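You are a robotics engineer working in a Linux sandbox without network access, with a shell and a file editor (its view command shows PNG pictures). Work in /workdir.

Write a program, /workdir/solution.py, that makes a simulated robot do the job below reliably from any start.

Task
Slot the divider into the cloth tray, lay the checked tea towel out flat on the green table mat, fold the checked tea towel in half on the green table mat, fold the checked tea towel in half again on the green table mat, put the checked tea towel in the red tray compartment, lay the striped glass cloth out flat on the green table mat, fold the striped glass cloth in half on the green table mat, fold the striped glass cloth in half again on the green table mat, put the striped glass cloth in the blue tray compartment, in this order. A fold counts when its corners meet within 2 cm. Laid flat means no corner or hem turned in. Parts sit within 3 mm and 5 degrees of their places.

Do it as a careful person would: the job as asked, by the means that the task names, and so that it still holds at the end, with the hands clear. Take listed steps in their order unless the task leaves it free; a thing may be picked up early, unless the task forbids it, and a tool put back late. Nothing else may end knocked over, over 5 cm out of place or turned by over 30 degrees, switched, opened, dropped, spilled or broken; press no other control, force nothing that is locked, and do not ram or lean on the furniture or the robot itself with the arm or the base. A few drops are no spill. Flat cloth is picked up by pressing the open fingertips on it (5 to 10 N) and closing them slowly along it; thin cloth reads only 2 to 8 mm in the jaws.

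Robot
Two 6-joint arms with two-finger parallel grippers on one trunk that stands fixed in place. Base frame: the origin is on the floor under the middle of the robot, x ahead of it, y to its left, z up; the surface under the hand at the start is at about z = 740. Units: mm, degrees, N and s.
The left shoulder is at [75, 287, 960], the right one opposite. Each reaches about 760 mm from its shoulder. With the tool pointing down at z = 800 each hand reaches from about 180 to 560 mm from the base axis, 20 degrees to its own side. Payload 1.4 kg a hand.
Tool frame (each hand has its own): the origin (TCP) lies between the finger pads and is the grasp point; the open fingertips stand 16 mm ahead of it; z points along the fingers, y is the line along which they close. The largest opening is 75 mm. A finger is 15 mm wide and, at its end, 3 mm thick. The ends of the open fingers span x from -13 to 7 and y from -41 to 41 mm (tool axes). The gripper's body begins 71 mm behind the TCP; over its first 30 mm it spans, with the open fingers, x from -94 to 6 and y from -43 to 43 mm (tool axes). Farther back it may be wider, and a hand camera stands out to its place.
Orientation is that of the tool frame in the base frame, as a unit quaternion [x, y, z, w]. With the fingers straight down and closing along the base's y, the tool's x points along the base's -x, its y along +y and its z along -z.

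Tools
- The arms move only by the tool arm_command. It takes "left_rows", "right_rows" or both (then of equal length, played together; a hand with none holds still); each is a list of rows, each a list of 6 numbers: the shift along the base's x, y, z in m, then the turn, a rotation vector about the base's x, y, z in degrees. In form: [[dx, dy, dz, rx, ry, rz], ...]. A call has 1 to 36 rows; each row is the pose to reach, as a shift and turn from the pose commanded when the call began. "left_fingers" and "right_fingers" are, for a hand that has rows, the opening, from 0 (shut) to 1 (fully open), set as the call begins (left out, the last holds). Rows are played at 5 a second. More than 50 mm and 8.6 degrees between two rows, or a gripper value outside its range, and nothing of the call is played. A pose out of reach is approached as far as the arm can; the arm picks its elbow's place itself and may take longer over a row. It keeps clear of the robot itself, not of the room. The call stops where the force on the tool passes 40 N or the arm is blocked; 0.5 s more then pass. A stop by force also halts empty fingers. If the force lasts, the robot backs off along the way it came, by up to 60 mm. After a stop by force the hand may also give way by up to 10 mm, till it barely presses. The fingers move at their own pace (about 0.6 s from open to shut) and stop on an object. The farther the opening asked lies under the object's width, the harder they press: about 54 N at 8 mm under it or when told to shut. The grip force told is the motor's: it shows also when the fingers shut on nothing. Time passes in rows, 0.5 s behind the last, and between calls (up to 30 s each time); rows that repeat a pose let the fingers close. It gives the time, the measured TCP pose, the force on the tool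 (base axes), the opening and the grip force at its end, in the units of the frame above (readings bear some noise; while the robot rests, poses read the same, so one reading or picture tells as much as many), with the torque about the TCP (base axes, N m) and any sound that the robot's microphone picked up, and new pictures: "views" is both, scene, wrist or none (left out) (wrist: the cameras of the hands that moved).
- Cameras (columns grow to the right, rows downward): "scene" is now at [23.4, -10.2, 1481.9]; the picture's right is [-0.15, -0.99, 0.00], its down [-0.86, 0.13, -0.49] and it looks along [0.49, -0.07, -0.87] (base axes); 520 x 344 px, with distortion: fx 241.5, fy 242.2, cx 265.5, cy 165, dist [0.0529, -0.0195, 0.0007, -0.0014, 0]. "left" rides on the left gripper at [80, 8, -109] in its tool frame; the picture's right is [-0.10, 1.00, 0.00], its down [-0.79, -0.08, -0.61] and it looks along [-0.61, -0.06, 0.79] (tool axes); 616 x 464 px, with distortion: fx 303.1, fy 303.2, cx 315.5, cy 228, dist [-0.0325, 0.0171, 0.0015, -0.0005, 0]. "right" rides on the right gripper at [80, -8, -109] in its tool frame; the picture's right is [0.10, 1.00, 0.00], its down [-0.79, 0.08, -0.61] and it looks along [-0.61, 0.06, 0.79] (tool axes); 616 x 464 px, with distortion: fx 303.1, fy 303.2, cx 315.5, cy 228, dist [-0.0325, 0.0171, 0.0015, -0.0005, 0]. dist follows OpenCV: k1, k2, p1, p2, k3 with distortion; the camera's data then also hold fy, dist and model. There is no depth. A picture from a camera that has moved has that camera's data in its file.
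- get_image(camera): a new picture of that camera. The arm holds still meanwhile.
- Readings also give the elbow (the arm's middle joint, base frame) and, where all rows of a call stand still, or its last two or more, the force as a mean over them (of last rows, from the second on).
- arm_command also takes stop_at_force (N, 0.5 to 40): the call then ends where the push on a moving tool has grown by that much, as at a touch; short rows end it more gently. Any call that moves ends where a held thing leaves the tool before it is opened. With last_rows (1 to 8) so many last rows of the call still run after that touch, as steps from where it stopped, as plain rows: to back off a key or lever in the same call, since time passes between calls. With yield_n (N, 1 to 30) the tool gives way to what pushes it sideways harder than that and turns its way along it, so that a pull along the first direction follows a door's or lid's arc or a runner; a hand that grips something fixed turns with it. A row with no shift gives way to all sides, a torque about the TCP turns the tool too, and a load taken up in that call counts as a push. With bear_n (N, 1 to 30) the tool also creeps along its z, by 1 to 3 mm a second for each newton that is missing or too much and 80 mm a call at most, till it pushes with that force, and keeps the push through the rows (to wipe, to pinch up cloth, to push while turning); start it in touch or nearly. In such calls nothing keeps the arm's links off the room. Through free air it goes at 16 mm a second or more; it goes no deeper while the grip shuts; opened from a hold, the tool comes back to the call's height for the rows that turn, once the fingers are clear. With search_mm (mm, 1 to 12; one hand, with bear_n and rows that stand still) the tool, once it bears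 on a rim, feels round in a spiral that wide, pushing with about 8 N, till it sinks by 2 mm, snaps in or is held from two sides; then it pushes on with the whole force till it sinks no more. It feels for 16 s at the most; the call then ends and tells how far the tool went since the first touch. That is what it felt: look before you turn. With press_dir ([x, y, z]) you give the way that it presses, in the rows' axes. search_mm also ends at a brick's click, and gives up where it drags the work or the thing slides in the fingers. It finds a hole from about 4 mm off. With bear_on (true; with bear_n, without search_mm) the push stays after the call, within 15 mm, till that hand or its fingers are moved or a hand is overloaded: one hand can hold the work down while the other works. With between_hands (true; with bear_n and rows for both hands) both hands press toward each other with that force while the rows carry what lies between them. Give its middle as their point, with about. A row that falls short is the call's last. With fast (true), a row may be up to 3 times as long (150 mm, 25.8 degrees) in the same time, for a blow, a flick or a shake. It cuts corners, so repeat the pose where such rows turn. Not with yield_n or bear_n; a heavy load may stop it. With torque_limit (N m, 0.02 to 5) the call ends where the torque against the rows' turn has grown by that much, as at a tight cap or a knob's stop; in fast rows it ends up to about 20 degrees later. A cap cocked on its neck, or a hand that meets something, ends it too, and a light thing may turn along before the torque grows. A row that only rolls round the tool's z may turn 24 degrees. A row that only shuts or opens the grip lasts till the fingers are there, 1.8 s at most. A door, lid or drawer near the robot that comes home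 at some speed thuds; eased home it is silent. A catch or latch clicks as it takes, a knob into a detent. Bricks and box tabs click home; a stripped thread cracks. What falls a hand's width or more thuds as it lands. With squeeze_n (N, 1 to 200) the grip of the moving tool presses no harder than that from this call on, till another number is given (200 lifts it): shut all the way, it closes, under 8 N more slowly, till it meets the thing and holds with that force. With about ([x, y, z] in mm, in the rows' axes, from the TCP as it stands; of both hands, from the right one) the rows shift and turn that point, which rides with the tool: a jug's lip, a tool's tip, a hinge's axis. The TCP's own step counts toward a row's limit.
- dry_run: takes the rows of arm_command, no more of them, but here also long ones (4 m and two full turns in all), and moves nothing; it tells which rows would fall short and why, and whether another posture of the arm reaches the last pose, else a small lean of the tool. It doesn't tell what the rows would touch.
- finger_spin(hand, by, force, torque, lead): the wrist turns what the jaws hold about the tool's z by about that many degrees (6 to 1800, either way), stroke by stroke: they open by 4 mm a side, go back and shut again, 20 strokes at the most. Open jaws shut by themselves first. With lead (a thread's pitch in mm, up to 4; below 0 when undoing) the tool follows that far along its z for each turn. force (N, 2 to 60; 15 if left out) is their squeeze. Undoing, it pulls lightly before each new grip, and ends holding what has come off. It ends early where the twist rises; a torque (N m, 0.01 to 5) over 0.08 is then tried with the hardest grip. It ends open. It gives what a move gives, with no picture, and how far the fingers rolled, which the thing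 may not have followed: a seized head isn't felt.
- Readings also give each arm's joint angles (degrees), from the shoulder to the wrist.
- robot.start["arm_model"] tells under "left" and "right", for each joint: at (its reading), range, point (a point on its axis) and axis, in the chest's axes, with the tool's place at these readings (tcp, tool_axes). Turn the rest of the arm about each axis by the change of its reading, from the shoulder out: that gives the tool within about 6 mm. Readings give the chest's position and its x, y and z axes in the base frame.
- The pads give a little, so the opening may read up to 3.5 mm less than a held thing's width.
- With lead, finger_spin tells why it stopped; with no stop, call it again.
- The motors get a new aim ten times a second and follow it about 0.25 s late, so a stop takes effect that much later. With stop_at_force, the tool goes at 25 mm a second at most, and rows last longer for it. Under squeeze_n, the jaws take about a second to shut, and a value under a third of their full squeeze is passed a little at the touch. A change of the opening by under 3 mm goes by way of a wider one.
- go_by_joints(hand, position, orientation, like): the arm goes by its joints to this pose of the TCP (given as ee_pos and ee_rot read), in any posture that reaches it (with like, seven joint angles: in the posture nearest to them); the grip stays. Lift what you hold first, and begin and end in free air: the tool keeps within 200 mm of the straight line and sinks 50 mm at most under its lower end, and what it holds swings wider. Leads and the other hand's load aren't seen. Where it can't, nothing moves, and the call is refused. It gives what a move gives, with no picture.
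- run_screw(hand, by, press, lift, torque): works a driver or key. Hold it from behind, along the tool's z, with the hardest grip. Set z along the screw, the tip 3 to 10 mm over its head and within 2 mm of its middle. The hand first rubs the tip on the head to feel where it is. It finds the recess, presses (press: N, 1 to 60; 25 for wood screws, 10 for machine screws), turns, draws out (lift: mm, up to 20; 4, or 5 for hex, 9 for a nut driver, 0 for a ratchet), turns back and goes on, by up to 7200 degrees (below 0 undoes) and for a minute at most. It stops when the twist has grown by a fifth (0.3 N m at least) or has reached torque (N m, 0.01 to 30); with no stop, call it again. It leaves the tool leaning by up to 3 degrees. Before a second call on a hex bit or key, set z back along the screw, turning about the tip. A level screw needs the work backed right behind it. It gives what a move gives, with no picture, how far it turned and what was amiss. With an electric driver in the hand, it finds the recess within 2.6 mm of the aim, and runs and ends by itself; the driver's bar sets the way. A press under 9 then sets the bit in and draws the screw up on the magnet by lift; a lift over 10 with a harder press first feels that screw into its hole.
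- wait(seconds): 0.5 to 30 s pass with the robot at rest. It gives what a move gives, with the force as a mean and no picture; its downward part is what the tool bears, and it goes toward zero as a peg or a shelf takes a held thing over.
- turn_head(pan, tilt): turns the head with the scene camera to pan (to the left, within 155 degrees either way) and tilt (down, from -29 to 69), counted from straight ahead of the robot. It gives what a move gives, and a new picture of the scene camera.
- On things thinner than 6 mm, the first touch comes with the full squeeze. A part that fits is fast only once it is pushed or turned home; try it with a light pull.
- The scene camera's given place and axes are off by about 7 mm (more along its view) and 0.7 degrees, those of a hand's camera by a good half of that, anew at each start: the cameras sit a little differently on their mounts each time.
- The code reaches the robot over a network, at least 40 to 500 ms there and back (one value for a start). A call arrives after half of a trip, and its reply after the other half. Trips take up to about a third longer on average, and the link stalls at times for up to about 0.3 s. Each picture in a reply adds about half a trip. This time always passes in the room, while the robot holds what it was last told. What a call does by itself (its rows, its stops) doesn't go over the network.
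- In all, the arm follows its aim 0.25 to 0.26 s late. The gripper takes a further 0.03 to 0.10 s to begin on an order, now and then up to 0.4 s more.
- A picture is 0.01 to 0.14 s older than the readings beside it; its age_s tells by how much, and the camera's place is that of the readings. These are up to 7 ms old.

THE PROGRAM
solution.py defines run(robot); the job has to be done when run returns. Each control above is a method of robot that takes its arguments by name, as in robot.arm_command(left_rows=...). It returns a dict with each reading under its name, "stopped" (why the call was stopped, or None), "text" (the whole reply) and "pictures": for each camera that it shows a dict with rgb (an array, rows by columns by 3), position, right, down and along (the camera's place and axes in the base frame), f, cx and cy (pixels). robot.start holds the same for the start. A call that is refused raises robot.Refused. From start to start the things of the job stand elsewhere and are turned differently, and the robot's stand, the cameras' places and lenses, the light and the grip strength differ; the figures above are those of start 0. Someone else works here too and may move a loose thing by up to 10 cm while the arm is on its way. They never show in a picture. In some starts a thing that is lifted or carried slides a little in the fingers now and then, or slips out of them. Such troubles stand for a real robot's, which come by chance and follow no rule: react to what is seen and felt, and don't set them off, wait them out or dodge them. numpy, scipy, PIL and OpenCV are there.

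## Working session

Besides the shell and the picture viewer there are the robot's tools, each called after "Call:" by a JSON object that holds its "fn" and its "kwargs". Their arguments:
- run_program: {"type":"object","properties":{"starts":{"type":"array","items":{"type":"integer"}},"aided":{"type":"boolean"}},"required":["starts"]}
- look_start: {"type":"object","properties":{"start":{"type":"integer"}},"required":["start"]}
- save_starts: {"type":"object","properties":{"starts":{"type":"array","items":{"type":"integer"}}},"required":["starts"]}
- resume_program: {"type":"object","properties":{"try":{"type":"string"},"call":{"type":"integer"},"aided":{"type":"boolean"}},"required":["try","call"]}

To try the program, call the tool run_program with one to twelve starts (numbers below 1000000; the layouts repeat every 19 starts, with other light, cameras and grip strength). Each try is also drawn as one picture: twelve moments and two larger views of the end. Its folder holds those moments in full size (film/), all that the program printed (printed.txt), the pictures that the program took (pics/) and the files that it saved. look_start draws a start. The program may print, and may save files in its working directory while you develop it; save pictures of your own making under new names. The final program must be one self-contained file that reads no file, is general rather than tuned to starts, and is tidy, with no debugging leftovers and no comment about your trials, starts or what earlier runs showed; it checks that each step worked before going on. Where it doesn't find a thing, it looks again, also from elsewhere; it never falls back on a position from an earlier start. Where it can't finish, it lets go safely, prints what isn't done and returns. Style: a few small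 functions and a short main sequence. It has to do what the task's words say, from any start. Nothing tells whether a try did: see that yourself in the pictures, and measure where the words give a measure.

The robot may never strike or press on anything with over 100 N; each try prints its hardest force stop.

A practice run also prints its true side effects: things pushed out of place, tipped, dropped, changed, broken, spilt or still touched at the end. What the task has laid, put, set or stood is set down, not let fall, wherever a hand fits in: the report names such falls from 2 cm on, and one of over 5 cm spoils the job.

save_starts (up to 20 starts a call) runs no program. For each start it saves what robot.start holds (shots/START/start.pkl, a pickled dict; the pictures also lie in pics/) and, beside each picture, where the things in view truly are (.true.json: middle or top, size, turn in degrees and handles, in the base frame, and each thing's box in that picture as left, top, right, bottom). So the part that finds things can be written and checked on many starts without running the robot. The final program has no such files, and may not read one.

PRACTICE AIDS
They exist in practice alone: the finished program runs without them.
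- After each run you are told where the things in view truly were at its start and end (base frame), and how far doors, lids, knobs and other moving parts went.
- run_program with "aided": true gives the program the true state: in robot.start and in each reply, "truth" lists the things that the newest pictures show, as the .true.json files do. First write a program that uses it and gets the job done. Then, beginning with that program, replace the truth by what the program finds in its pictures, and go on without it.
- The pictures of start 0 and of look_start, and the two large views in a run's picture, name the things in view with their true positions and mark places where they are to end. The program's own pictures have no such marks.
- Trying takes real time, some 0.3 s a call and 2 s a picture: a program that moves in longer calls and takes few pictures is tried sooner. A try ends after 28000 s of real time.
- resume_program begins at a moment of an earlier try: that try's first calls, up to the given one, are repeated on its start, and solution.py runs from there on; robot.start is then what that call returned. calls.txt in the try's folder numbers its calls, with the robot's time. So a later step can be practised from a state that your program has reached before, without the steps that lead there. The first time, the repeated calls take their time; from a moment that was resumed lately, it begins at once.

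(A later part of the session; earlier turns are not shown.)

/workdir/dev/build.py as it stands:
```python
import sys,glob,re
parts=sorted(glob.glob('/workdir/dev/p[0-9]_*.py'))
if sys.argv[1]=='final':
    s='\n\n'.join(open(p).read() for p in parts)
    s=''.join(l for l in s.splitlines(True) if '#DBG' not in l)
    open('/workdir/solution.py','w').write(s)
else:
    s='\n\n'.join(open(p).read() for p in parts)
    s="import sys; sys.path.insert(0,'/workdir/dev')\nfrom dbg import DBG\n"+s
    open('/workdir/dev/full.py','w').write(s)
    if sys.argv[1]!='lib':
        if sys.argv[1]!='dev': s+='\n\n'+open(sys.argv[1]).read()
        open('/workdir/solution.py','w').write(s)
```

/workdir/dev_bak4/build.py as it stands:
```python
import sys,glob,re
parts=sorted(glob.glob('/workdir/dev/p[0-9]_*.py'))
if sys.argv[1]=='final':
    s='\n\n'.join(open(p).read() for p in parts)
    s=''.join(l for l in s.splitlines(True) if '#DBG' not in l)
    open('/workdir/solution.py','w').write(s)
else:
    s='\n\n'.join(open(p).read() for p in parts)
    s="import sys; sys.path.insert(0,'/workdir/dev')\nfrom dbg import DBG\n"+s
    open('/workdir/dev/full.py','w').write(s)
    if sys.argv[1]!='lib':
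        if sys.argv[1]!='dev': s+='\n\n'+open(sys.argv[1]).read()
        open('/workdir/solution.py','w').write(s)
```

View /workdir/v.png

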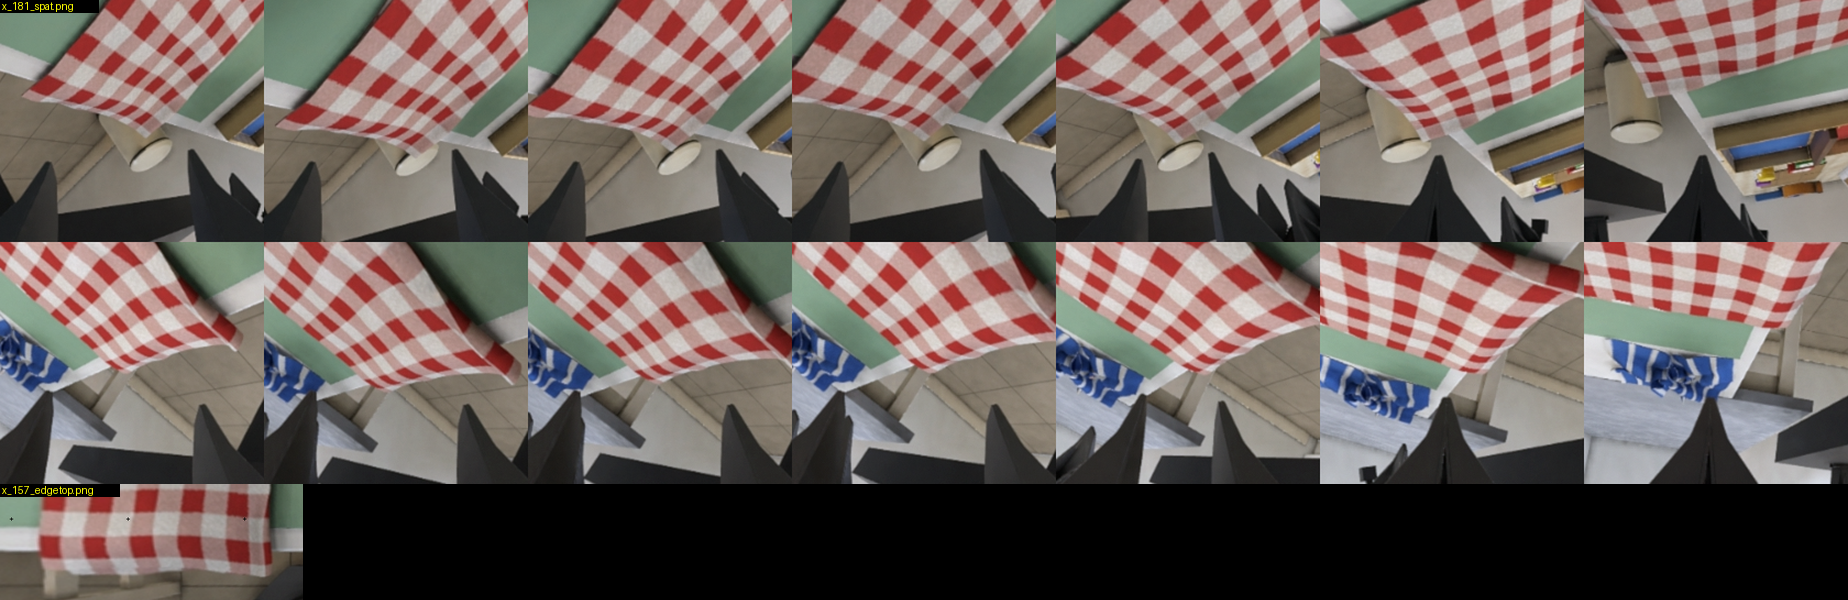

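```bash
cd /workdir; ls; wc -l dev/p*.py dev/exp.py dev/dbg.py dev/build.py; cat dev/p1_core.py
```

```text
__pycache__
all_scene.png
dev
dev_bak1
dev_bak2
dev_bak3
dev_bak4
pics
runs
shots
solution.py
start0
tab.py
v.png
v1.png
v2.png
  533 dev/p1_core.py
  229 dev/p2_divider.py
   84 dev/p3_cloth.py
  230 dev/p4_fold.py
  104 dev/p5_job.py
  309 dev/exp.py
   90 dev/dbg.py
   13 dev/build.py
 1592 total
import re

import cv2
import numpy as np
from scipy import ndimage as ndi
from scipy.optimize import least_squares
from scipy.spatial.transform import Rotation

# Lengths are mm and angles degrees. The frame is the base frame as the head camera sees the mat in it.
TABLE_Z, MAT_Z = 740.0, 741.0
MAT_SIZE = (560.0, 440.0)
TIP = np.array([7.0, 0.0, 16.0])                    # between the fingertips' points, in tool axes
TIP_EDGES = np.array([[7.2, -39, 16], [7.2, 39, 16]])  # what a hand camera sees as the open fingers' points
JOINT_STIFFNESS = np.array([80.0, 80, 80, 10, 10, 10])  # N m per radian
WHITE = 190.0                                       # the table's grey level in a balanced picture
UP = np.array([0.0, 0.0, 1.0])


class Trouble(Exception):
    """A step that could not be done."""


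class Mishap(Exception):
    """A move or grasp that went wrong, after which the step may be tried again."""


# ---------------------------------------------------------------- geometry

def turn(vector):
    """Rotation matrix of a rotation vector in degrees."""
    return cv2.Rodrigues(np.radians(np.asarray(vector, float)))[0]


def turn_vector(matrix):
    return Rotation.from_matrix(matrix).as_rotvec(degrees=True)


def unit(vector):
    return np.asarray(vector, float) / (np.linalg.norm(vector) + 1e-9)


def heading(vector):
    return float(np.degrees(np.arctan2(vector[1], vector[0])))


def towards(angle):
    return np.array([np.cos(np.radians(angle)), np.sin(np.radians(angle))])


def left_of(vector):
    return np.array([-vector[1], vector[0]])


def wrap(angle, period=360.0):
    return (angle + period / 2) % period - period / 2


def at(xy, z):
    return np.array([xy[0], xy[1], z], float)


def facing(yaw, lean=0.0):
    """Fingers down and closing across `yaw`, their tips swung towards `yaw` by `lean`."""
    return turn([0, 0, yaw]) @ turn([0, -lean, 0]) @ np.diag([-1.0, 1.0, -1.0])


def between(a, b, share):
    return a[0] + (b[0] - a[0]) * share, turn(turn_vector(b[1] @ a[1].T) * share) @ a[1]


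def steps_between(a, b, shift, angle):
    return 1 + int(max(np.linalg.norm(b[0] - a[0]) / shift, np.linalg.norm(turn_vector(b[1] @ a[1].T)) / angle))


def rectangle(centre, yaw, size):
    """Corners, anticlockwise from the far right one."""
    along, across = towards(yaw) * size[0] / 2, towards(yaw + 90) * size[1] / 2
    return np.array([centre[:2] + a * along + b * across for a, b in ((1, -1), (1, 1), (-1, 1), (-1, -1))])


def within(corners, places, margin=0.0):
    """Which places lie within an anticlockwise polygon."""
    return np.all([(places - a) @ left_of(unit(b - a)) > margin for a, b in zip(corners, np.roll(corners, -1, 0))], 0)


# ---------------------------------------------------------------- pictures

class View:
    """A picture with its camera; `white` is the colour that this camera gives the table."""

    def __init__(self, picture, white=WHITE):
        self.rgb = np.clip(np.asarray(picture["rgb"]) * (WHITE / white), 0, 255).astype(np.uint8)
        self.place = np.array(picture["position"], float)
        self.axes = Rotation.from_matrix(np.array([picture[k] for k in ("right", "down", "along")]).T).as_matrix()
        self.lens = np.array([[picture["f"], 0, picture["cx"]],
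                              [0, picture.get("fy", picture["f"]), picture["cy"]], [0, 0, 1.0]])
        self.dist = np.array(picture.get("dist", np.zeros(5)), float)

    def rays(self, pixels):
        pixels = np.asarray(pixels, float).reshape(-1, 1, 2)
        flat = (cv2.undistortPoints(pixels, self.lens, self.dist) if len(pixels) else pixels).reshape(-1, 2)
        return np.c_[flat, np.ones(len(flat))]

    def ground(self, pixels, z):
        """Where the pixels' rays meet the level z."""
        rays = self.rays(pixels) @ self.axes.T
        return (self.place + rays * ((z - self.place[2]) / np.minimum(rays[:, 2:], -1e-3)))[:, :2]

    def pixels(self, points):
        local = (np.asarray(points, float).reshape(-1, 3) - self.place) @ self.axes
        x, y = np.clip(local[:, :2] / np.maximum(local[:, 2:], 1.0), -1.6, 1.6).T
        k1, k2, p1, p2, k3 = self.dist
        r2 = x * x + y * y
        radial = 1 + r2 * (k1 + r2 * (k2 + r2 * k3))
        bent = np.c_[x * radial + 2 * p1 * x * y + p2 * (r2 + 2 * x * x), y * radial + p1 * (r2 + 2 * y * y) + 2 * p2 * x * y]
        return bent * np.diag(self.lens)[:2] + self.lens[:2, 2]


class Plan:
    """A picture redrawn as a map of the table."""

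    def __init__(self, view, z=MAT_Z + 2, step=2.0, box=(230, 890, -300, 520)):
        self.origin, self.step = np.array([box[0], box[2]], float), step
        self.places = np.stack(np.meshgrid(np.arange(*box[:2], step), np.arange(*box[2:], step), indexing="ij"), -1)
        pixels = view.pixels(np.c_[self.places.reshape(-1, 2), np.full(self.places[..., 0].size, z)])
        self.pixels = pixels.reshape(self.places.shape).astype(np.float32)
        self.seen = ((self.pixels > 1) & (self.pixels < np.array(view.rgb.shape[1::-1]) - 2)).all(2)
        self.rgb = self.redraw(view.rgb)

    def redraw(self, image):
        return cv2.remap(image, self.pixels, None, cv2.INTER_CUBIC)

    def border(self, mask):
        contours, _ = cv2.findContours(mask.astype(np.uint8), cv2.RETR_EXTERNAL, cv2.CHAIN_APPROX_NONE)
        return self.origin + self.step * max(contours, key=cv2.contourArea)[:, 0, ::-1]


def remounted(place, axes, shift):
    """A camera pose moved by six numbers in its own axes."""
    return place + axes @ shift[:3], axes @ turn(shift[3:6])


def blobs(mask, least):
    labels, count = ndi.label(mask)
    return np.isin(labels, 1 + np.flatnonzero(np.bincount(labels.ravel(), minlength=count + 1)[1:] >= least))


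def is_green(rgb):
    r, g, b = cv2.GaussianBlur(rgb.astype(np.float32), (0, 0), 0.7).transpose(2, 0, 1)
    return (g - (r + b) / 2 > 0.11 * ((r + g + b) / 3 + 15)) & (g > 1.04 * r) & (g > 1.04 * b)


def dyed(rgb, colour, depth=1.35):
    r, g, b = cv2.GaussianBlur(rgb.astype(np.float32), (0, 0), 0.7).transpose(2, 0, 1) + 8
    return (r > depth * g) & (g < 1.35 * b) if colour == "red" else (b > 1.25 * r) & (b > 1.1 * g)


def outline(rgb, mask, reach=4.0):
    """The mask's border to a fraction of a pixel, its outward normals, and the colours inside and outside."""
    gy, gx = np.gradient(cv2.GaussianBlur(mask.astype(np.float32), (0, 0), 2.0))
    v, u = np.nonzero(mask & ~ndi.binary_erosion(mask, border_value=1))
    normals = -np.c_[gx[v, u], gy[v, u]]
    normals /= np.linalg.norm(normals, axis=1, keepdims=True) + 1e-9
    steps = np.arange(-reach + 0.5, reach + 0.6, 0.5)
    line = np.c_[u, v][:, None] + normals[:, None] * steps[:, None]
    colours = np.stack([ndi.map_coordinates(rgb[..., c].astype(np.float32), [line[..., 1], line[..., 0]], order=1)
                        for c in range(3)], -1)
    inner, outer = colours[:, :3].mean(1), colours[:, -3:].mean(1)
    change = inner - outer
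    share = ((colours - outer[:, None]) * change[:, None]).sum(2) / ((change ** 2).sum(1, keepdims=True) + 1e-6)
    points = np.c_[u, v] + normals * (steps[0] - 0.25 + 0.5 * np.clip(share, 0, 1).sum(1))[:, None]
    keep = (line.min((1, 2)) > 1) & (line.max(1) < np.array(mask.shape[::-1]) - 2).all(1)
    return points[keep], normals[keep], inner[keep], outer[keep]


def straight_run(points, tolerance):
    """Which of the points lie on their best line."""
    pairs = np.random.default_rng(0).integers(len(points), size=(120, 2))
    steps = points[pairs[:, 1]] - points[pairs[:, 0]]
    lengths = np.linalg.norm(steps, axis=1, keepdims=True)
    normals = steps[:, ::-1] * [-1, 1] / (lengths + 1e-12)
    near = (np.abs(((points - points[pairs[:, :1]]) * normals[:, None]).sum(2)) < tolerance) & (lengths > 0)
    return near[near.sum(1).argmax()]


def side_lines(view, points, normals, z, yaw, least=40):
    """Sorts border pixels to the sides of a level rectangle; gives (side, ray) for two points of each side."""
    if len(points) < least:
        return []
    ground = view.ground(points, z)
    outward = (view.ground(points + normals[:, ::-1] * [1, -1], z) - ground)[:, ::-1] * [1, -1]
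    outward *= np.sign((outward * (view.ground(points + normals, z) - ground)).sum(1, keepdims=True))
    sides = np.round((np.degrees(np.arctan2(outward[:, 1], outward[:, 0])) - yaw) / 90).astype(int) % 4
    found = []
    for side in range(4):
        flat = view.rays(points)[sides == side, :2]
        if len(flat) >= least and len(flat := flat[straight_run(flat, 0.8 / view.lens[0, 0])]) >= least:
            _, spread, axes = np.linalg.svd(flat - flat.mean(0), full_matrices=False)
            found += [(side, np.r_[flat.mean(0) + end * axes[0] * spread[0] / len(flat) ** 0.5, 1]) for end in (-1, 1)]
    return found


def line_errors(place, axes, lines, corners, z):
    """How far, in about pixels, the sighted sides lie from those of a level rectangle."""
    if not lines:
        return np.zeros(0)
    sides, rays = np.array([side for side, _ in lines]), np.array([ray for _, ray in lines])
    corners = np.c_[corners, np.full(4, z)] - place
    planes = np.cross(corners[sides], corners[(sides + 1) % 4]) @ axes
    return 300 * (planes * rays).sum(1) / np.hypot(planes[:, 0], planes[:, 1])


def mat_border(view):
    """Where the mat meets the bare table: pixels, outward normals and the table's colours."""
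    points, normals, inner, outer = outline(view.rgb, blobs(ndi.binary_opening(is_green(view.rgb), iterations=2), 600))
    table = (outer.min(1) > 0.9 * inner[:, 1]) & (np.ptp(outer, axis=1) < 0.33 * outer.max(1))
    return points[table], normals[table], outer[table]


def mat_lines(view, yaw):
    return side_lines(view, *mat_border(view)[:2], MAT_Z, yaw)


def table_colour(pictures):
    """The colour that a camera gives the table: roughly that of its bright pixels, then that beside the mat."""
    colours = np.vstack([np.asarray(picture["rgb"], float)[::4, ::4].reshape(-1, 3) for picture in pictures])
    low, high = np.percentile(colours.min(1), [85, 97])
    rough = np.median(colours[(colours.min(1) >= low) & (colours.min(1) <= high)], axis=0)
    beside = np.vstack([mat_border(View(picture, rough))[2] for picture in pictures])
    return rough / WHITE * np.percentile(beside, 60, axis=0) if len(beside) > 50 else rough


def finger_points(rgb, guesses):
    """The points of the two dark fingers near the guessed pixels."""
    found = []
    for u, v in guesses.astype(int):
        patch = cv2.resize(rgb[v - 35:v + 35, u - 35:u + 35, 1].astype(np.float32), None, fx=4, fy=4,
                           interpolation=cv2.INTER_CUBIC)
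        labels, _ = ndi.label(patch < (np.percentile(patch, 4) + np.median(patch)) / 2)
        if not labels[-1].any():
            return None
        rows, columns = np.nonzero(labels == np.bincount(labels[-1][labels[-1] > 0]).argmax())
        point = rows < rows.min() + 12
        found.append([u - 35.4 + columns[point].mean() / 4, v - 37.4 + rows[point].mean() / 4])
    return np.array(found)


# ---------------------------------------------------------------- arms

class Arm:
    """Kinematics of one arm, and the gap between its readings and where it truly is."""

    JOINTS = [0, 1, 3, 4, 5, 6]
    # Joint offsets, sag of joints 2 to 4, shift of the foot, shift and turn of the camera: expected value and spread.
    USUAL = np.array([0, 0, 0, 0, 0, 0, 0.04, 0.08, 0.25, 0, 0, 0, 0, 0, 0, 0, 0, 0])
    SPREAD = np.array([1, 1, 1, 3, 2.5, 3.5, 0.02, 0.04, 0.15, 14, 12, 4, 4, 4, 8, 0.4, 0.4, 0.4])

    def __init__(self, side, start):
        model, chest = start["arm_model"][side], np.array(start["chest position"])
        self.side, self.sign = side, 1 if side == "left" else -1
        self.zero, self.limits = np.array(model["at"])[self.JOINTS], np.array(model["range"])[self.JOINTS]
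        self.axes = np.array([unit(model["axis"][j]) for j in self.JOINTS])
        self.points, self.tcp = np.array(model["point"])[self.JOINTS] + chest, model["tcp"] + chest
        self.tool = Rotation.from_matrix(np.array(model["tool_axes"]).T).as_matrix()
        self.errors = self.USUAL.copy()
        self.read(start)
        self.told = self.reading       # the commanded pose, in the readings' terms
        self.aim = self.pose           # the true pose that it stands for
        self.push, self.adrift = 0.0, False
        camera = View(start["pictures"][side])
        self.mount = self.reading[1].T @ (camera.place - self.reading[0]), self.reading[1].T @ camera.axes

    def read(self, reply):
        self.reading = (np.array(reply[self.side + "_ee_pos"], float),
                        Rotation.from_quat(reply[self.side + "_ee_rot"]).as_matrix())
        self.joints = np.array(reply[self.side + "_joint angles"], float)[self.JOINTS]
        self.force, self.width = np.array(reply[self.side + "_contact_force"]), reply[self.side + "_width"]

    def chain(self, joints):
        """Tool place and axes, and each joint's point and axis."""
        axes, shift, points, pins = np.eye(3), np.zeros(3), [], []
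        for point, axis, angle in zip(self.points, self.axes, joints - self.zero):
            points.append(axes @ point + shift)
            pins.append(axes @ axis)
            step = turn(axis * angle)
            shift, axes = shift + axes @ (point - step @ point), axes @ step
        return axes @ self.tcp + shift, axes @ self.tool, np.array(points), np.array(pins)

    def bearing(self, place):
        return heading(place[:2] - self.points[0, :2])

    def solve(self, place, axes):
        """Joint angles for a pose, and whether they reach it with room to spare."""
        joints = np.array([self.bearing(place) * self.axes[0, 2], 30, 80, 50, 90, 0])
        joints[5] = wrap(heading(axes[:, 1]) - 90 - self.bearing(place)) * np.sign(self.chain(joints)[3][5, 2])
        for _ in range(25):
            here, tool, points, pins = self.chain(joints)
            miss = np.r_[place - here, 200 * cv2.Rodrigues(axes @ tool.T)[0].ravel()]
            if np.linalg.norm(miss) < 0.2:
                return joints, joints[2] > 22
            slopes = np.vstack([np.cross(pins, here - points).T, 200 * pins.T])
            step = np.degrees(np.linalg.solve(slopes.T @ slopes + 25 * np.eye(6), slopes.T @ miss))
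            joints = np.clip(joints + step * min(1, 25 / np.abs(step).max()), self.limits[:, 0] + 3, self.limits[:, 1] - 3)
        return joints, False

    def gap(self, joints, errors=None):
        """The turn and shift that take read places to true ones in this posture."""
        errors = self.errors if errors is None else errors
        place, axes, points, pins = self.chain(joints)
        weights = [(1.5, (points[1] + points[2]) / 2), (1.0, (points[2] + points[3]) / 2),
                   (0.5, points[4]), (0.4, points[5]), (0.6, points[5] + 40 * axes[:, 2])]
        bent = joints + errors[:6]
        for j in (1, 2, 3):
            moment = sum(mass * (centre - points[j]) for mass, centre in weights[j - 1:])
            bent[j] += errors[5 + j] * 0.00981 * (pins[j, 1] * moment[0] - pins[j, 0] * moment[1])
        true_place, true_axes, _, _ = self.chain(bent)
        rotation = true_axes @ axes.T
        return rotation, true_place + errors[9:12] - rotation @ place

    @property
    def pose(self):
        """Where the tool truly is."""
        rotation, shift = self.gap(self.joints)
        return rotation @ self.reading[0] + shift, rotation @ self.reading[1]

    def command(self, place, axes, push=0.0):
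        """The pose to tell for a true pose; `push` (N) preloads the soft joints straight down."""
        told = place, axes
        for _ in range(2):
            joints, reached = self.solve(*told)
            rotation, shift = self.gap(joints)
            told = rotation.T @ (place - shift), rotation.T @ axes
        if push:
            here, tool, points, pins = self.chain(joints)
            torques = np.cross(pins, here - points) @ (-push * UP) / 1000
            there, sprung, _, _ = self.chain(joints + np.degrees(torques / JOINT_STIFFNESS))
            told = told[0] + there - here, sprung @ tool.T @ told[1]
        return told

    def reaches(self, place, axes):
        return self.solve(*self.command(place, axes))[1]

    def leaned(self, place, axes):
        """The axes, with the fingers swung away from the shoulder as far as the place needs."""
        pivot = np.r_[towards(self.bearing(place) - 90), 0]
        return next((tried for lean in range(0, 72, 4) if self.reaches(place, tried := turn(lean * pivot) @ axes)), axes)

    def camera(self, view, joints, errors=None):
        rotation, shift = self.gap(joints, errors)
        errors = self.errors if errors is None else errors
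        return remounted(rotation @ view.place + shift, rotation @ view.axes, errors[12:])

    def calibrate(self, sightings, mat):
        """Fits the errors to (view, joints, mat lines) sightings and to the fingers in them; gives the misfit."""
        view = sightings[0][0]
        local = (TIP_EDGES - self.mount[0]) @ self.mount[1]
        steady = np.percentile([s[0].rgb for s in sightings], 75, axis=0)
        seen = finger_points(steady, view.pixels(view.place + local @ view.axes.T))
        if seen is None:
            return np.inf

        def misfit(scaled):
            errors = self.USUAL + scaled * self.SPREAD
            tips = (local - errors[12:15]) @ turn(errors[15:])
            return np.concatenate([line_errors(*self.camera(v, q, errors), lines, mat, MAT_Z) for v, q, lines in sightings]
                                  + [600 * (tips / tips[:, 2:] - view.rays(seen))[:, :2].ravel(), scaled])

        fit = least_squares(misfit, least_squares(misfit, np.zeros(18), max_nfev=8).x, loss="soft_l1", f_scale=2, max_nfev=12)
        self.errors = self.USUAL + fit.x * self.SPREAD
        return np.median(np.abs(fit.fun[:-22]))


class Rig:
    """The robot with its calibration: takes and gives true poses."""

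    def __init__(self, robot):
        self.robot = robot
        self.left, self.right = self.arms = Arm("left", robot.start), Arm("right", robot.start)
        self.head_shift, self.whites = np.zeros(6), {}
        self.mat = None

    def take(self, reply):
        for arm in self.arms:
            arm.read(reply)
        return reply

    def look(self, arm=None):
        """A new picture from a hand, or from the head."""
        name = arm.side if arm else "scene"
        view = View(self.robot.get_image(camera=name)["pictures"][name], self.whites[name])
        view.place, view.axes = arm.camera(view, arm.joints) if arm else remounted(view.place, view.axes, self.head_shift)
        DBG.view(self, name, view)  #DBG
        return view

    def rows(self, paths, speed):
        """Commanded poses, five a second, along straight legs that all the given hands finish together."""
        rows, ends = {arm: [arm.told] for arm in paths}, {}
        legs = {arm: [(*arm.aim, arm.push)] + [(*pose, 0.0)[:3] for pose in path] for arm, path in paths.items()}
        for k in range(1, max(map(len, legs.values()))):
            spans = {arm: (leg[k - 1], leg[k]) for arm, leg in legs.items() if k < len(leg)}
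            pieces = max(steps_between(a, b, 90, 32) for a, b in spans.values())
            for share in np.arange(1, pieces + 1) / pieces:
                goals = {arm: rows[arm][-1] for arm in paths}
                for arm, (a, b) in spans.items():
                    place, axes = between(a, b, share)
                    ends[arm] = place, arm.leaned(place, axes), a[2] + (b[2] - a[2]) * share
                    goals[arm] = arm.command(*ends[arm])
                count = max(steps_between(rows[arm][-1], goals[arm], min(speed / 5, 48), 8) for arm in paths)
                for arm in paths:
                    rows[arm] += [between(rows[arm][-1], goals[arm], s / count) for s in range(1, count + 1)]
        return rows, ends

    def play(self, paths, speed=200.0, hold=0, fingers=None, **options):
        """Plays {arm: [(place, axes[, push]), ...]} together. Gives None, or why the robot stopped."""
        rows, ends = self.rows(paths, speed)
        rows = {arm: poses[1:] + poses[-1:] * hold for arm, poses in rows.items()}
        for first in range(0, max(map(len, rows.values())), 36):
            call = {arm.side + "_fingers": float(np.clip(mm / 75, 0, 1)) for arm, mm in (fingers or {}).items()}
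            for arm, poses in rows.items():
                call[arm.side + "_rows"] = [np.r_[(p - arm.told[0]) / 1000, turn_vector(a @ arm.told[1].T)].tolist()
                                            for p, a in poses[first:first + 36]]
            reply = self.take(self.robot.arm_command(**call, **options))
            short = max(map(float, re.findall(r"short by ([\d.]+) mm", reply["text"])), default=0.0)
            stop = reply["stopped"] or ("out of reach" if short > 8 else None)
            for arm, poses in rows.items():
                arm.told = poses[first:first + 36][-1]
                if stop:
                    arm.told, arm.aim, arm.push = arm.reading, arm.pose, 0.0
                elif arm in ends:
                    arm.aim, arm.push = ends[arm][:2], ends[arm][2]
                arm.adrift |= bool(stop) or "short by" in reply["text"]
            DBG.moved(self, paths, reply)  #DBG
            if stop:
                return stop
        return None

    def move(self, paths, **options):
        if stop := self.play(paths, **options):
            raise Mishap(stop)

    def grip(self, fingers, squeeze=200, rows=1):
        """Sets {arm: opening} with the hands standing still."""
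        self.play({arm: [] for arm in fingers}, hold=rows, fingers=fingers, squeeze_n=squeeze)

    def jump(self, arm, place, axes):
        """Goes through free air by the joints, which also renews the commanded pose."""
        axes = arm.leaned(place, axes)
        told = arm.command(place, axes)
        try:
            reply = self.take(self.robot.go_by_joints(hand=arm.side, position=told[0].tolist(),
                                                      orientation=Rotation.from_matrix(told[1]).as_quat().tolist()))
        except self.robot.Refused:
            return self.play({arm: [(place, axes)]})
        arm.told, arm.aim = (arm.reading, arm.pose) if reply["stopped"] else (told, (place, axes))
        arm.push, arm.adrift = 0.0, bool(reply["stopped"])
        DBG.moved(self, [arm], reply)  #DBG
        return reply["stopped"]

    def park(self, arms=None, wide=False):
        """Takes the hands up and aside, out of the head's view of the mat (wide: of the whole table)."""
        paths = {}
        for arm in arms or self.arms:
            bearing = arm.sign * (55 if wide else 12)
            place = at(arm.points[0, :2] + 270 * towards(bearing), 960)
            rise = arm.aim[0] + UP * max(0.0, 850 - arm.aim[0][2])
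            paths[arm] = [(rise, arm.aim[1]), (place, facing(bearing))]
        self.play(paths, speed=240, hold=1)
        for arm in paths:
            if arm.adrift:
                self.jump(arm, *paths[arm][-1])


def find_mat(rig):
    """Finds the mat, and corrects the head camera's pose by it."""
    for pan, tilt in ((0, 58), (-8, 54), (8, 62)):
        picture = rig.take(rig.robot.turn_head(pan=pan, tilt=tilt))["pictures"]["scene"]
        rig.whites["scene"] = table_colour([picture])
        view = View(picture, rig.whites["scene"])
        rows, columns = np.nonzero(blobs(ndi.binary_opening(is_green(view.rgb), iterations=2), 3000))
        if len(rows) == 0:
            continue
        centre, _, angle = cv2.minAreaRect(view.ground(np.c_[columns, rows], MAT_Z).astype(np.float32))
        lines = mat_lines(view, wrap(angle, 90))
        if len(lines) < 8:
            continue

        def misfit(x):
            seen = line_errors(*remounted(view.place, view.axes, x[3:]), lines, rectangle(x, x[2], MAT_SIZE), MAT_Z)
            return np.r_[seen / 0.3, x[3:] / [7, 7, 14, 0.7, 0.7, 0.7]]

        fit = least_squares(misfit, np.r_[centre, wrap(angle, 90), np.zeros(6)])
        DBG.say("mat", fit.x, fit.fun[:8])  #DBG
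        if np.abs(fit.fun).max() < 6:
            rig.mat_centre, rig.mat_yaw, rig.head_shift = fit.x[:2], fit.x[2], fit.x[3:]
            rig.mat = rectangle(rig.mat_centre, rig.mat_yaw, MAT_SIZE)
            return
    raise Trouble("the green mat is not to be seen")


def calibrate(rig, arm):
    """Looks at the mat's edges from several poses to learn where the hand truly is."""
    poses = [(-320, 90, 930, -15, 0), (-290, -10, 900, -60, 0), (-250, 170, 860, -45, 0), (-240, -60, 840, 10, 0),
             (-130, 130, 870, -95, 0), (-40, 160, 850, -20, 22), (-70, 20, 880, -55, 30), (-250, 120, 1040, -30, 20)]
    pictures, postures = [], []
    for attempt in range(2):
        for ahead, aside, z, yaw, lean in poses:
            place = rig.mat_centre + ahead * towards(rig.mat_yaw) + arm.sign * aside * towards(rig.mat_yaw + 90)
            rig.jump(arm, at(place, z + 25 * attempt), facing(rig.mat_yaw + arm.sign * yaw, lean))
            rig.take(rig.robot.wait(seconds=0.5))
            pictures.append(rig.robot.get_image(camera=arm.side)["pictures"][arm.side])
            postures.append(arm.joints)
        rig.whites[arm.side] = table_colour(pictures)
        views = [View(picture, rig.whites[arm.side]) for picture in pictures]
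        sightings = [(view, joints, mat_lines(view, rig.mat_yaw)) for view, joints in zip(views, postures)]
        misfit = arm.calibrate(sightings, rig.mat)
        arm.aim = arm.pose
        DBG.say("cal", arm.side, misfit, arm.errors, [len(s[2]) // 2 for s in sightings])  #DBG
        if misfit < 2.5 and sum(len(s[2]) for s in sightings) >= 24:
            return
    raise Trouble(f"the {arm.side} hand cannot tell its place from the mat")


def search(rig, finder, name, arm):
    """What the finder makes of the head's picture, or else of the hand's from several places."""
    for place in (None, None, (250, 250, 1030), (330, 100, 1030), (250, 400, 1030)):
        if place:
            rig.play({arm: [(np.array(place) * [1.0, arm.sign, 1.0], facing(0, -8))]}, hold=2)
        found = finder(rig.look(arm if place else None))
        if found is not None:
            return found
        if not place:
            rig.park(wide=True)
    raise Trouble(f"the {name} is not to be seen")
```

```bash
cd /workdir; cat dev/p4_fold.py
```

```text
# ---------------------------------------------------------------- handling cloth

FAR, NEAR = [1, 0], [2, 3]                          # pairs of corners, the left one first


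def tip(xy, height, axes, push=0.0):
    """A pose given by its fingertips and their height over the mat."""
    return at(xy, MAT_Z + height) - axes @ TIP, axes, push


def stance(arm, xy, yaw=None, lean=0):
    """The most upright axes, from that lean on, with both fingertips level that reach a spot on the table."""
    for tried in range(lean, 48, 3):
        axes = facing(arm.bearing(xy) if yaw is None else yaw, tried)
        if arm.reaches(*tip(xy, 0, axes)[:2]):
            return axes
    raise Mishap("a spot on the cloth is out of reach")


def rolled(arm, axes, angle):
    """The axes with the wrist swung to its own side, away from the other arm."""
    return turn([-arm.sign * angle, 0, 0]) @ axes


def touch(rig, spots, opening, push, roll=0):
    """Sets the open fingertips of {arm: (xy, axes)} on the cloth."""
    rig.move({arm: [tip(xy, 75, rolled(arm, axes, roll)), tip(xy, 25, axes)] for arm, (xy, axes) in spots.items()},
             fingers=dict.fromkeys(spots, opening), squeeze_n=200)
    rig.move({arm: [tip(xy, 8, axes)] for arm, (xy, axes) in spots.items()}, speed=50, hold=1)
    aims = {arm: xy + (arm.aim[0] - arm.pose[0])[:2] for arm, (xy, _) in spots.items()}
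    rig.move({arm: [tip(aims[arm], 2, axes, push)] for arm, (_, axes) in spots.items()}, speed=50, hold=1)


def check_hold(arms):
    if any(arm.width < 0.45 for arm in arms):
        raise Mishap("the fingers hold no cloth")


def pinch(rig, spots, opening=50, roll=0, least=1.0):
    """Bunches the cloth between the fingers, at least so thick."""
    for push in (7, 10):
        touch(rig, spots, opening, push, roll)
        rig.grip(dict.fromkeys(spots, 0), squeeze=6, rows=8 if opening > 55 else 6)
        rig.grip(dict.fromkeys(spots, 0), squeeze=50)
        spots = {arm: spot for arm, spot in spots.items() if arm.width < least}
        if not spots:
            return
        rig.grip(dict.fromkeys(spots, opening))
    raise Mishap("the fingers catch too little cloth")


def sweep_off(rig, arms, way):
    """Eases the fingers open and draws them off a fold, upwards and along `way`."""
    poses = {arm: arm.aim for arm in arms}
    for ahead, height, opening, speed in ((6, 0, 18, 30), (36, 22, 18, 60), (42, 60, 45, 100)):
        rig.move({arm: [(place + at(ahead * way, height), axes)] for arm, (place, axes) in poses.items()},
                 speed=speed, hold=int(height == 0), fingers=dict.fromkeys(arms, opening))


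def unpinch(rig, spots, opening, ways):
    """Presses the pinches of {arm: (xy, axes)} down and opens them out along their ways."""
    rig.move({arm: [tip(xy, 1, axes, 5)] for arm, (xy, axes) in spots.items()}, speed=50, hold=1)
    rig.move({arm: [tip(xy + ways[arm], 1, axes, 5)] for arm, (xy, axes) in spots.items()},
             speed=120, hold=3, fingers=dict.fromkeys(spots, opening), squeeze_n=200)


def inset(corners, k, depth):
    return corners[k] + depth * (unit(corners[(k + 1) % 4] - corners[k]) + unit(corners[k - 1] - corners[k]))


def fetch(rig, corners, goal, lift):
    """Draws the cloth towards the goal by its leading corner, lifted or under the fingertips, along its diagonal at the last."""
    k = ((goal - goal.mean(0)) @ (goal.mean(0) - corners.mean(0))).argmax()
    start, end = inset(corners, k, 22 if lift else 16), inset(goal, k, 20 if lift else 10)
    bend = np.array([start[0], end[1] + np.clip(start[1] - end[1], *np.multiply([-0.8, 0.8], abs(end[0] - start[0])))])
    way = np.vstack([np.linspace(start, bend, 5), np.linspace(bend, end, 7)[1:]])
    arm = rig.left if np.linalg.norm(start - rig.right.points[0, :2]) > 590 else rig.right
    way = [xy for xy in way if np.linalg.norm(xy - arm.points[0, :2]) < 620] or [start]
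    axes = stance(arm, start)
    if not lift:
        touch(rig, {arm: (start, axes)}, 8, 5)
        rig.move({arm: [tip(xy, 0, axes, 5) for xy in way]}, speed=110, hold=1)
        rig.move({arm: [raised(arm.pose, 40)]}, speed=100)
        return
    pinch(rig, {arm: (start, axes)})
    rig.move({arm: [tip(start, 20, axes)] + [tip(xy, 25, axes) for xy in way] + [tip(way[-1], 4, axes)]}, speed=150, hold=1)
    rig.grip({arm: 40})


def stroke(rig, ways, push=4):
    """Slides the cloth under the fingertips, {arm: (from, to)}."""
    axes = {arm: stance(arm, max(way, key=lambda xy: np.linalg.norm(xy - arm.points[0, :2])), arm.bearing(way[0]))
            for arm, way in ways.items()}
    touch(rig, {arm: (way[0], axes[arm]) for arm, way in ways.items()}, 8, push)
    rig.move({arm: [tip(way[1], 0, axes[arm], push)] for arm, way in ways.items()}, speed=70, hold=1)
    rig.move({arm: [raised(arm.pose, 40)] for arm in ways}, speed=100)


def smooth(rig, corners, goal):
    """Strokes the two corners that are the most amiss to their places, and a little outwards."""
    amiss = goal - corners
    need = np.linalg.norm(amiss, axis=1) + (amiss * (goal - goal.mean(0))).sum(1) / 250
    pair = max((NEAR, FAR, [1, 3], [2, 0]), key=lambda pair: need[pair].sum())
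    stroke(rig, {arm: (inset(corners, k, 12), inset(goal, k, 11) + unit(amiss[k]) * min(4, np.linalg.norm(amiss[k]) / 2)
                       + 7 * unit(goal[k] - goal[other])) for arm, k, other in zip(rig.arms, pair, pair[::-1])})


def hang(rig, corners, goal, pair):
    """Lifts the cloth clear by two neighbouring corners and trails it down flat; by the far ones, in over the table's edge."""
    ahead, depth = unit(goal[0] - goal[3]), np.linalg.norm(goal[0] - goal[3]) - 20
    way, spots, ends = ahead if pair == FAR else -ahead, {}, {}
    for arm, k, other in zip(rig.arms, pair, pair[::-1]):
        along = unit(corners[other] - corners[k])
        inward = left_of(along) * np.sign(left_of(along) @ (corners.mean(0) - corners[k]))
        spots[arm] = (xy := corners[k] + 38 * along + 24 * inward), stance(arm, xy, wrap(heading(inward), 180), 12)
        ends[arm] = goal[k] - 51 * arm.sign * left_of(ahead) - 20 * way

    def carry(*steps, **options):
        rig.move({arm: [tip(xy - back * way, height, facing(heading(ahead), lean)) for back, height, lean in steps]
                  for arm, xy in ends.items()}, **options)
        check_hold(ends)

    pinch(rig, spots, 40)
    rig.move({arm: [raised(arm.aim, 60)] for arm in ends}, speed=100)
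    if pair == FAR:
        carry((0.6 * depth, depth + 40, 20), speed=170)
        carry((depth + 80, depth + 50, 12), (depth + 80, depth - 65, 12), (0.4 * depth, 50, 45), (50, 25, 45), (8, 10, 45), speed=150)
    else:
        carry((0.5 * depth, depth + 40, 12), speed=170)
        carry((depth + 30, depth + 30, 12), (depth, depth - 15, 12), (0.4 * depth, 50, 12), (50, 25, 0), (8, 10, 0), speed=150)
    axes = facing(heading(ahead), 45 if pair == FAR else 0)
    unpinch(rig, {arm: (xy, axes) for arm, xy in ends.items()}, 48, {arm: 22 * arm.sign * left_of(ahead) + 4 * way for arm in ends})
    rig.move({arm: [raised(arm.pose, 25), raised(arm.pose, 70)] for arm in ends}, speed=100, fingers=dict.fromkeys(ends, 60))


def fold_sideways(rig, shape, size):
    """Lifts the cloth by the ends of its middle line, which runs away from the robot, and lays it down doubled."""
    left, right, corners = rig.left, rig.right, shape.corners
    near, far = shape.span(corners[2:].mean(0), corners[:2].mean(0))
    along, lay = unit(far - near), -left_of(unit(far - near))
    near, far = near + 26 * along + DBG.o[0] * lay, far - 24 * along + DBG.o[1] * lay
    spots = {right: (far, stance(right, far, heading(along) + DBG.yaw1, 30)), left: (near, stance(left, near, heading(along) + DBG.yaw1, 24))}
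    drop = size[1] / 2 - 14

    def carry(*steps, **options):
        rig.move({arm: [tip(xy + (ahead - drop / 2) * lay - arm.sign * spread * along, height,
                            rolled(arm, turn([0, 0, -DBG.yaw1]) @ axes, rolls[arm is right]))
                        for ahead, height, spread, *rolls in steps] for arm, (xy, axes) in spots.items()}, **options)
        check_hold(spots)

    pinch(rig, {right: spots[right]}, 44)
    rig.move({right: [tip(far, 5, spots[right][1]), tip(far, 8, rolled(right, spots[right][1], 30))]})
    pinch(rig, {left: spots[left]}, 44, roll=10)
    carry((drop / 2, 25, 0, 15, 25), (drop / 2, 50, 2, 15, 25), (drop / 2, drop + 22, 2, 15, 25), (-18, drop + 22, 2, 15, 25),
          speed=100, hold=3)
    carry((12, drop - 10, 2, 15, 25), (0.78 * drop, 0.25 * drop, 2, 10, 30), (drop + 2, 12, 2, 3, 40), (drop + 12, 8, 0, 0, 40),
          speed=80, hold=1)
    sweep_off(rig, spots, lay)


def fold_crossways(rig, shape, size):
    """Lifts the doubled cloth by the ends of its middle line, hands facing each other, and trails it down towards the robot."""
    far, near = shape.corners[FAR], shape.corners[NEAR]
    ends = shape.span(*(np.mean(shape.span(share @ far, share @ near), 0) for share in np.array([[0.85, 0.15], [0.15, 0.85]])))
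    along, lay = unit(ends[1] - ends[0]), -left_of(unit(ends[1] - ends[0]))
    depth, lean = (24, 24) if size[1] > 180 else (18, 38)
    spots = {arm: (xy := end + arm.sign * depth * along + DBG.o[2 + (arm is rig.right)] * lay, stance(arm, xy, heading(arm.sign * along), lean))
             for arm, end in zip(rig.arms, ends)}
    drop, last = size[0] / 2 - 36, np.mean(ends, 0)[0] - (rig.mat_centre[0] - MAT_SIZE[0] / 2 + 75)
    first = last - drop - 15

    def carry(*steps, **options):
        rig.move({arm: [tip(xy + ahead * lay - arm.sign * spread * along, height, turn(tilt * at(left_of(lay), 0)) @ axes)
                        for ahead, height, spread, tilt in steps] for arm, (xy, axes) in spots.items()}, **options)
        check_hold(spots)

    pinch(rig, spots, 72, least=2.5)
    DBG.say("PINCH2", [a.width for a in spots], [(a.pose[0] + a.pose[1] @ TIP)[:2] - spots[a][0] for a in spots], [spots[a][0] for a in spots])  #DBG
    carry((0, 25, 0, 0), (0, 55, 4, 0), speed=100, hold=1)
    DBG.tent(rig)  #DBG
    carry((0, drop + 25, 4, 10), (first - 110, drop + 25, 4, 30), speed=100, hold=2)
    DBG.crop(rig, "hang2")  #DBG
    carry((first - 110, drop + 5, 4, 30), (first, drop - 20, 4, 30), (first + 0.4 * drop, 0.6 * drop, 4, 38),
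          (first + 0.8 * drop, 0.28 * drop, 4, 45), (last - 8, 12, 4, 45), (last, 9, 0, 45), speed=70, hold=1)
    sweep_off(rig, spots, lay)


def slide(rig, corners, middle, yaw):
    """Slides the folded cloth over the mat under the right hand's spread fingertips."""
    arm, start = rig.right, corners.mean(0)
    axes = stance(arm, max(start, middle, key=lambda xy: np.linalg.norm(xy - arm.points[0, :2])), yaw)
    touch(rig, {arm: (start, turn([0, 0, yaw_of(corners) - yaw]) @ axes)}, 70, 4)
    rig.move({arm: [tip(middle + 6 * unit(middle - start), 2, axes, 4)]}, speed=70, hold=1)
    rig.move({arm: [raised(arm.pose, 50)]}, speed=100)


def take_edge(rig, edge, outward, axes, opening):
    """Pinches up a folded edge between a finger on the mat and one on the cloth; gives the spot that is held."""
    arm, spot = rig.right, edge - (opening - 14) * outward

    def tilted(width):
        return turn(min(10, np.degrees(3.2 / width)) * at(left_of(outward), 0)) @ axes

    touch(rig, {arm: (spot + opening / 2 * outward, tilted(opening))}, opening, 7)
    for width in np.arange(opening - 8, 9, -8):         # the finger on the cloth stays put, so that the layers do not roll
        rig.play({arm: [tip(spot + (width / 2 - 4) * outward, 2, tilted(width), 7)]}, hold=1, fingers={arm: width}, squeeze_n=200)
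    rig.grip({arm: 0}, squeeze=50)
    rig.move({arm: [tip(spot + 4 * outward, 20, axes)]}, speed=90)
    return spot + 4 * outward


def draw_in(rig, shape, place, yaw, opening, least):
    """Takes the folded cloth by its right edge, at least so thick, and draws it over the tray's wall to its place."""
    arm, way, outward = rig.right, towards(yaw - 90), towards(yaw_of(shape.corners) - 90)
    back, edge = shape.span(shape.middle, shape.middle + outward)
    end = place + way * (np.linalg.norm(edge - back) / 2 - opening + 20)
    axes = stance(arm, end, yaw)
    first = stance(arm, edge, yaw_of(shape.corners), round(np.degrees(np.arccos(-axes[2, 2]))))
    start = take_edge(rig, edge + 2 * outward, outward, first, opening)
    DBG.say("EDGE", arm.width)  #DBG
    DBG.img("edge", rig.look(arm).rgb[60:260, 175:455])  #DBG
    if arm.width < least:
        rig.move({arm: [tip(start + 6 * outward, 8, first)]}, speed=60)
        sweep_off(rig, [arm], outward)
        raise Mishap("the fingers catch only some of the layers")
    rig.move({arm: [tip(start + 45 * outward, 85, axes), tip(end - 130 * way, 85, axes)]}, speed=90)
    check_hold([arm])
    rig.move({arm: [tip(end - 30 * way, 60, axes), tip(end, 30, axes), tip(end, 14, axes)]}, speed=90, hold=1)
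    rig.grip({arm: 22})
    rig.move({arm: [tip(end + 24 * way, 16, axes), tip(end + 26 * way, 75, axes)]}, speed=60)
```

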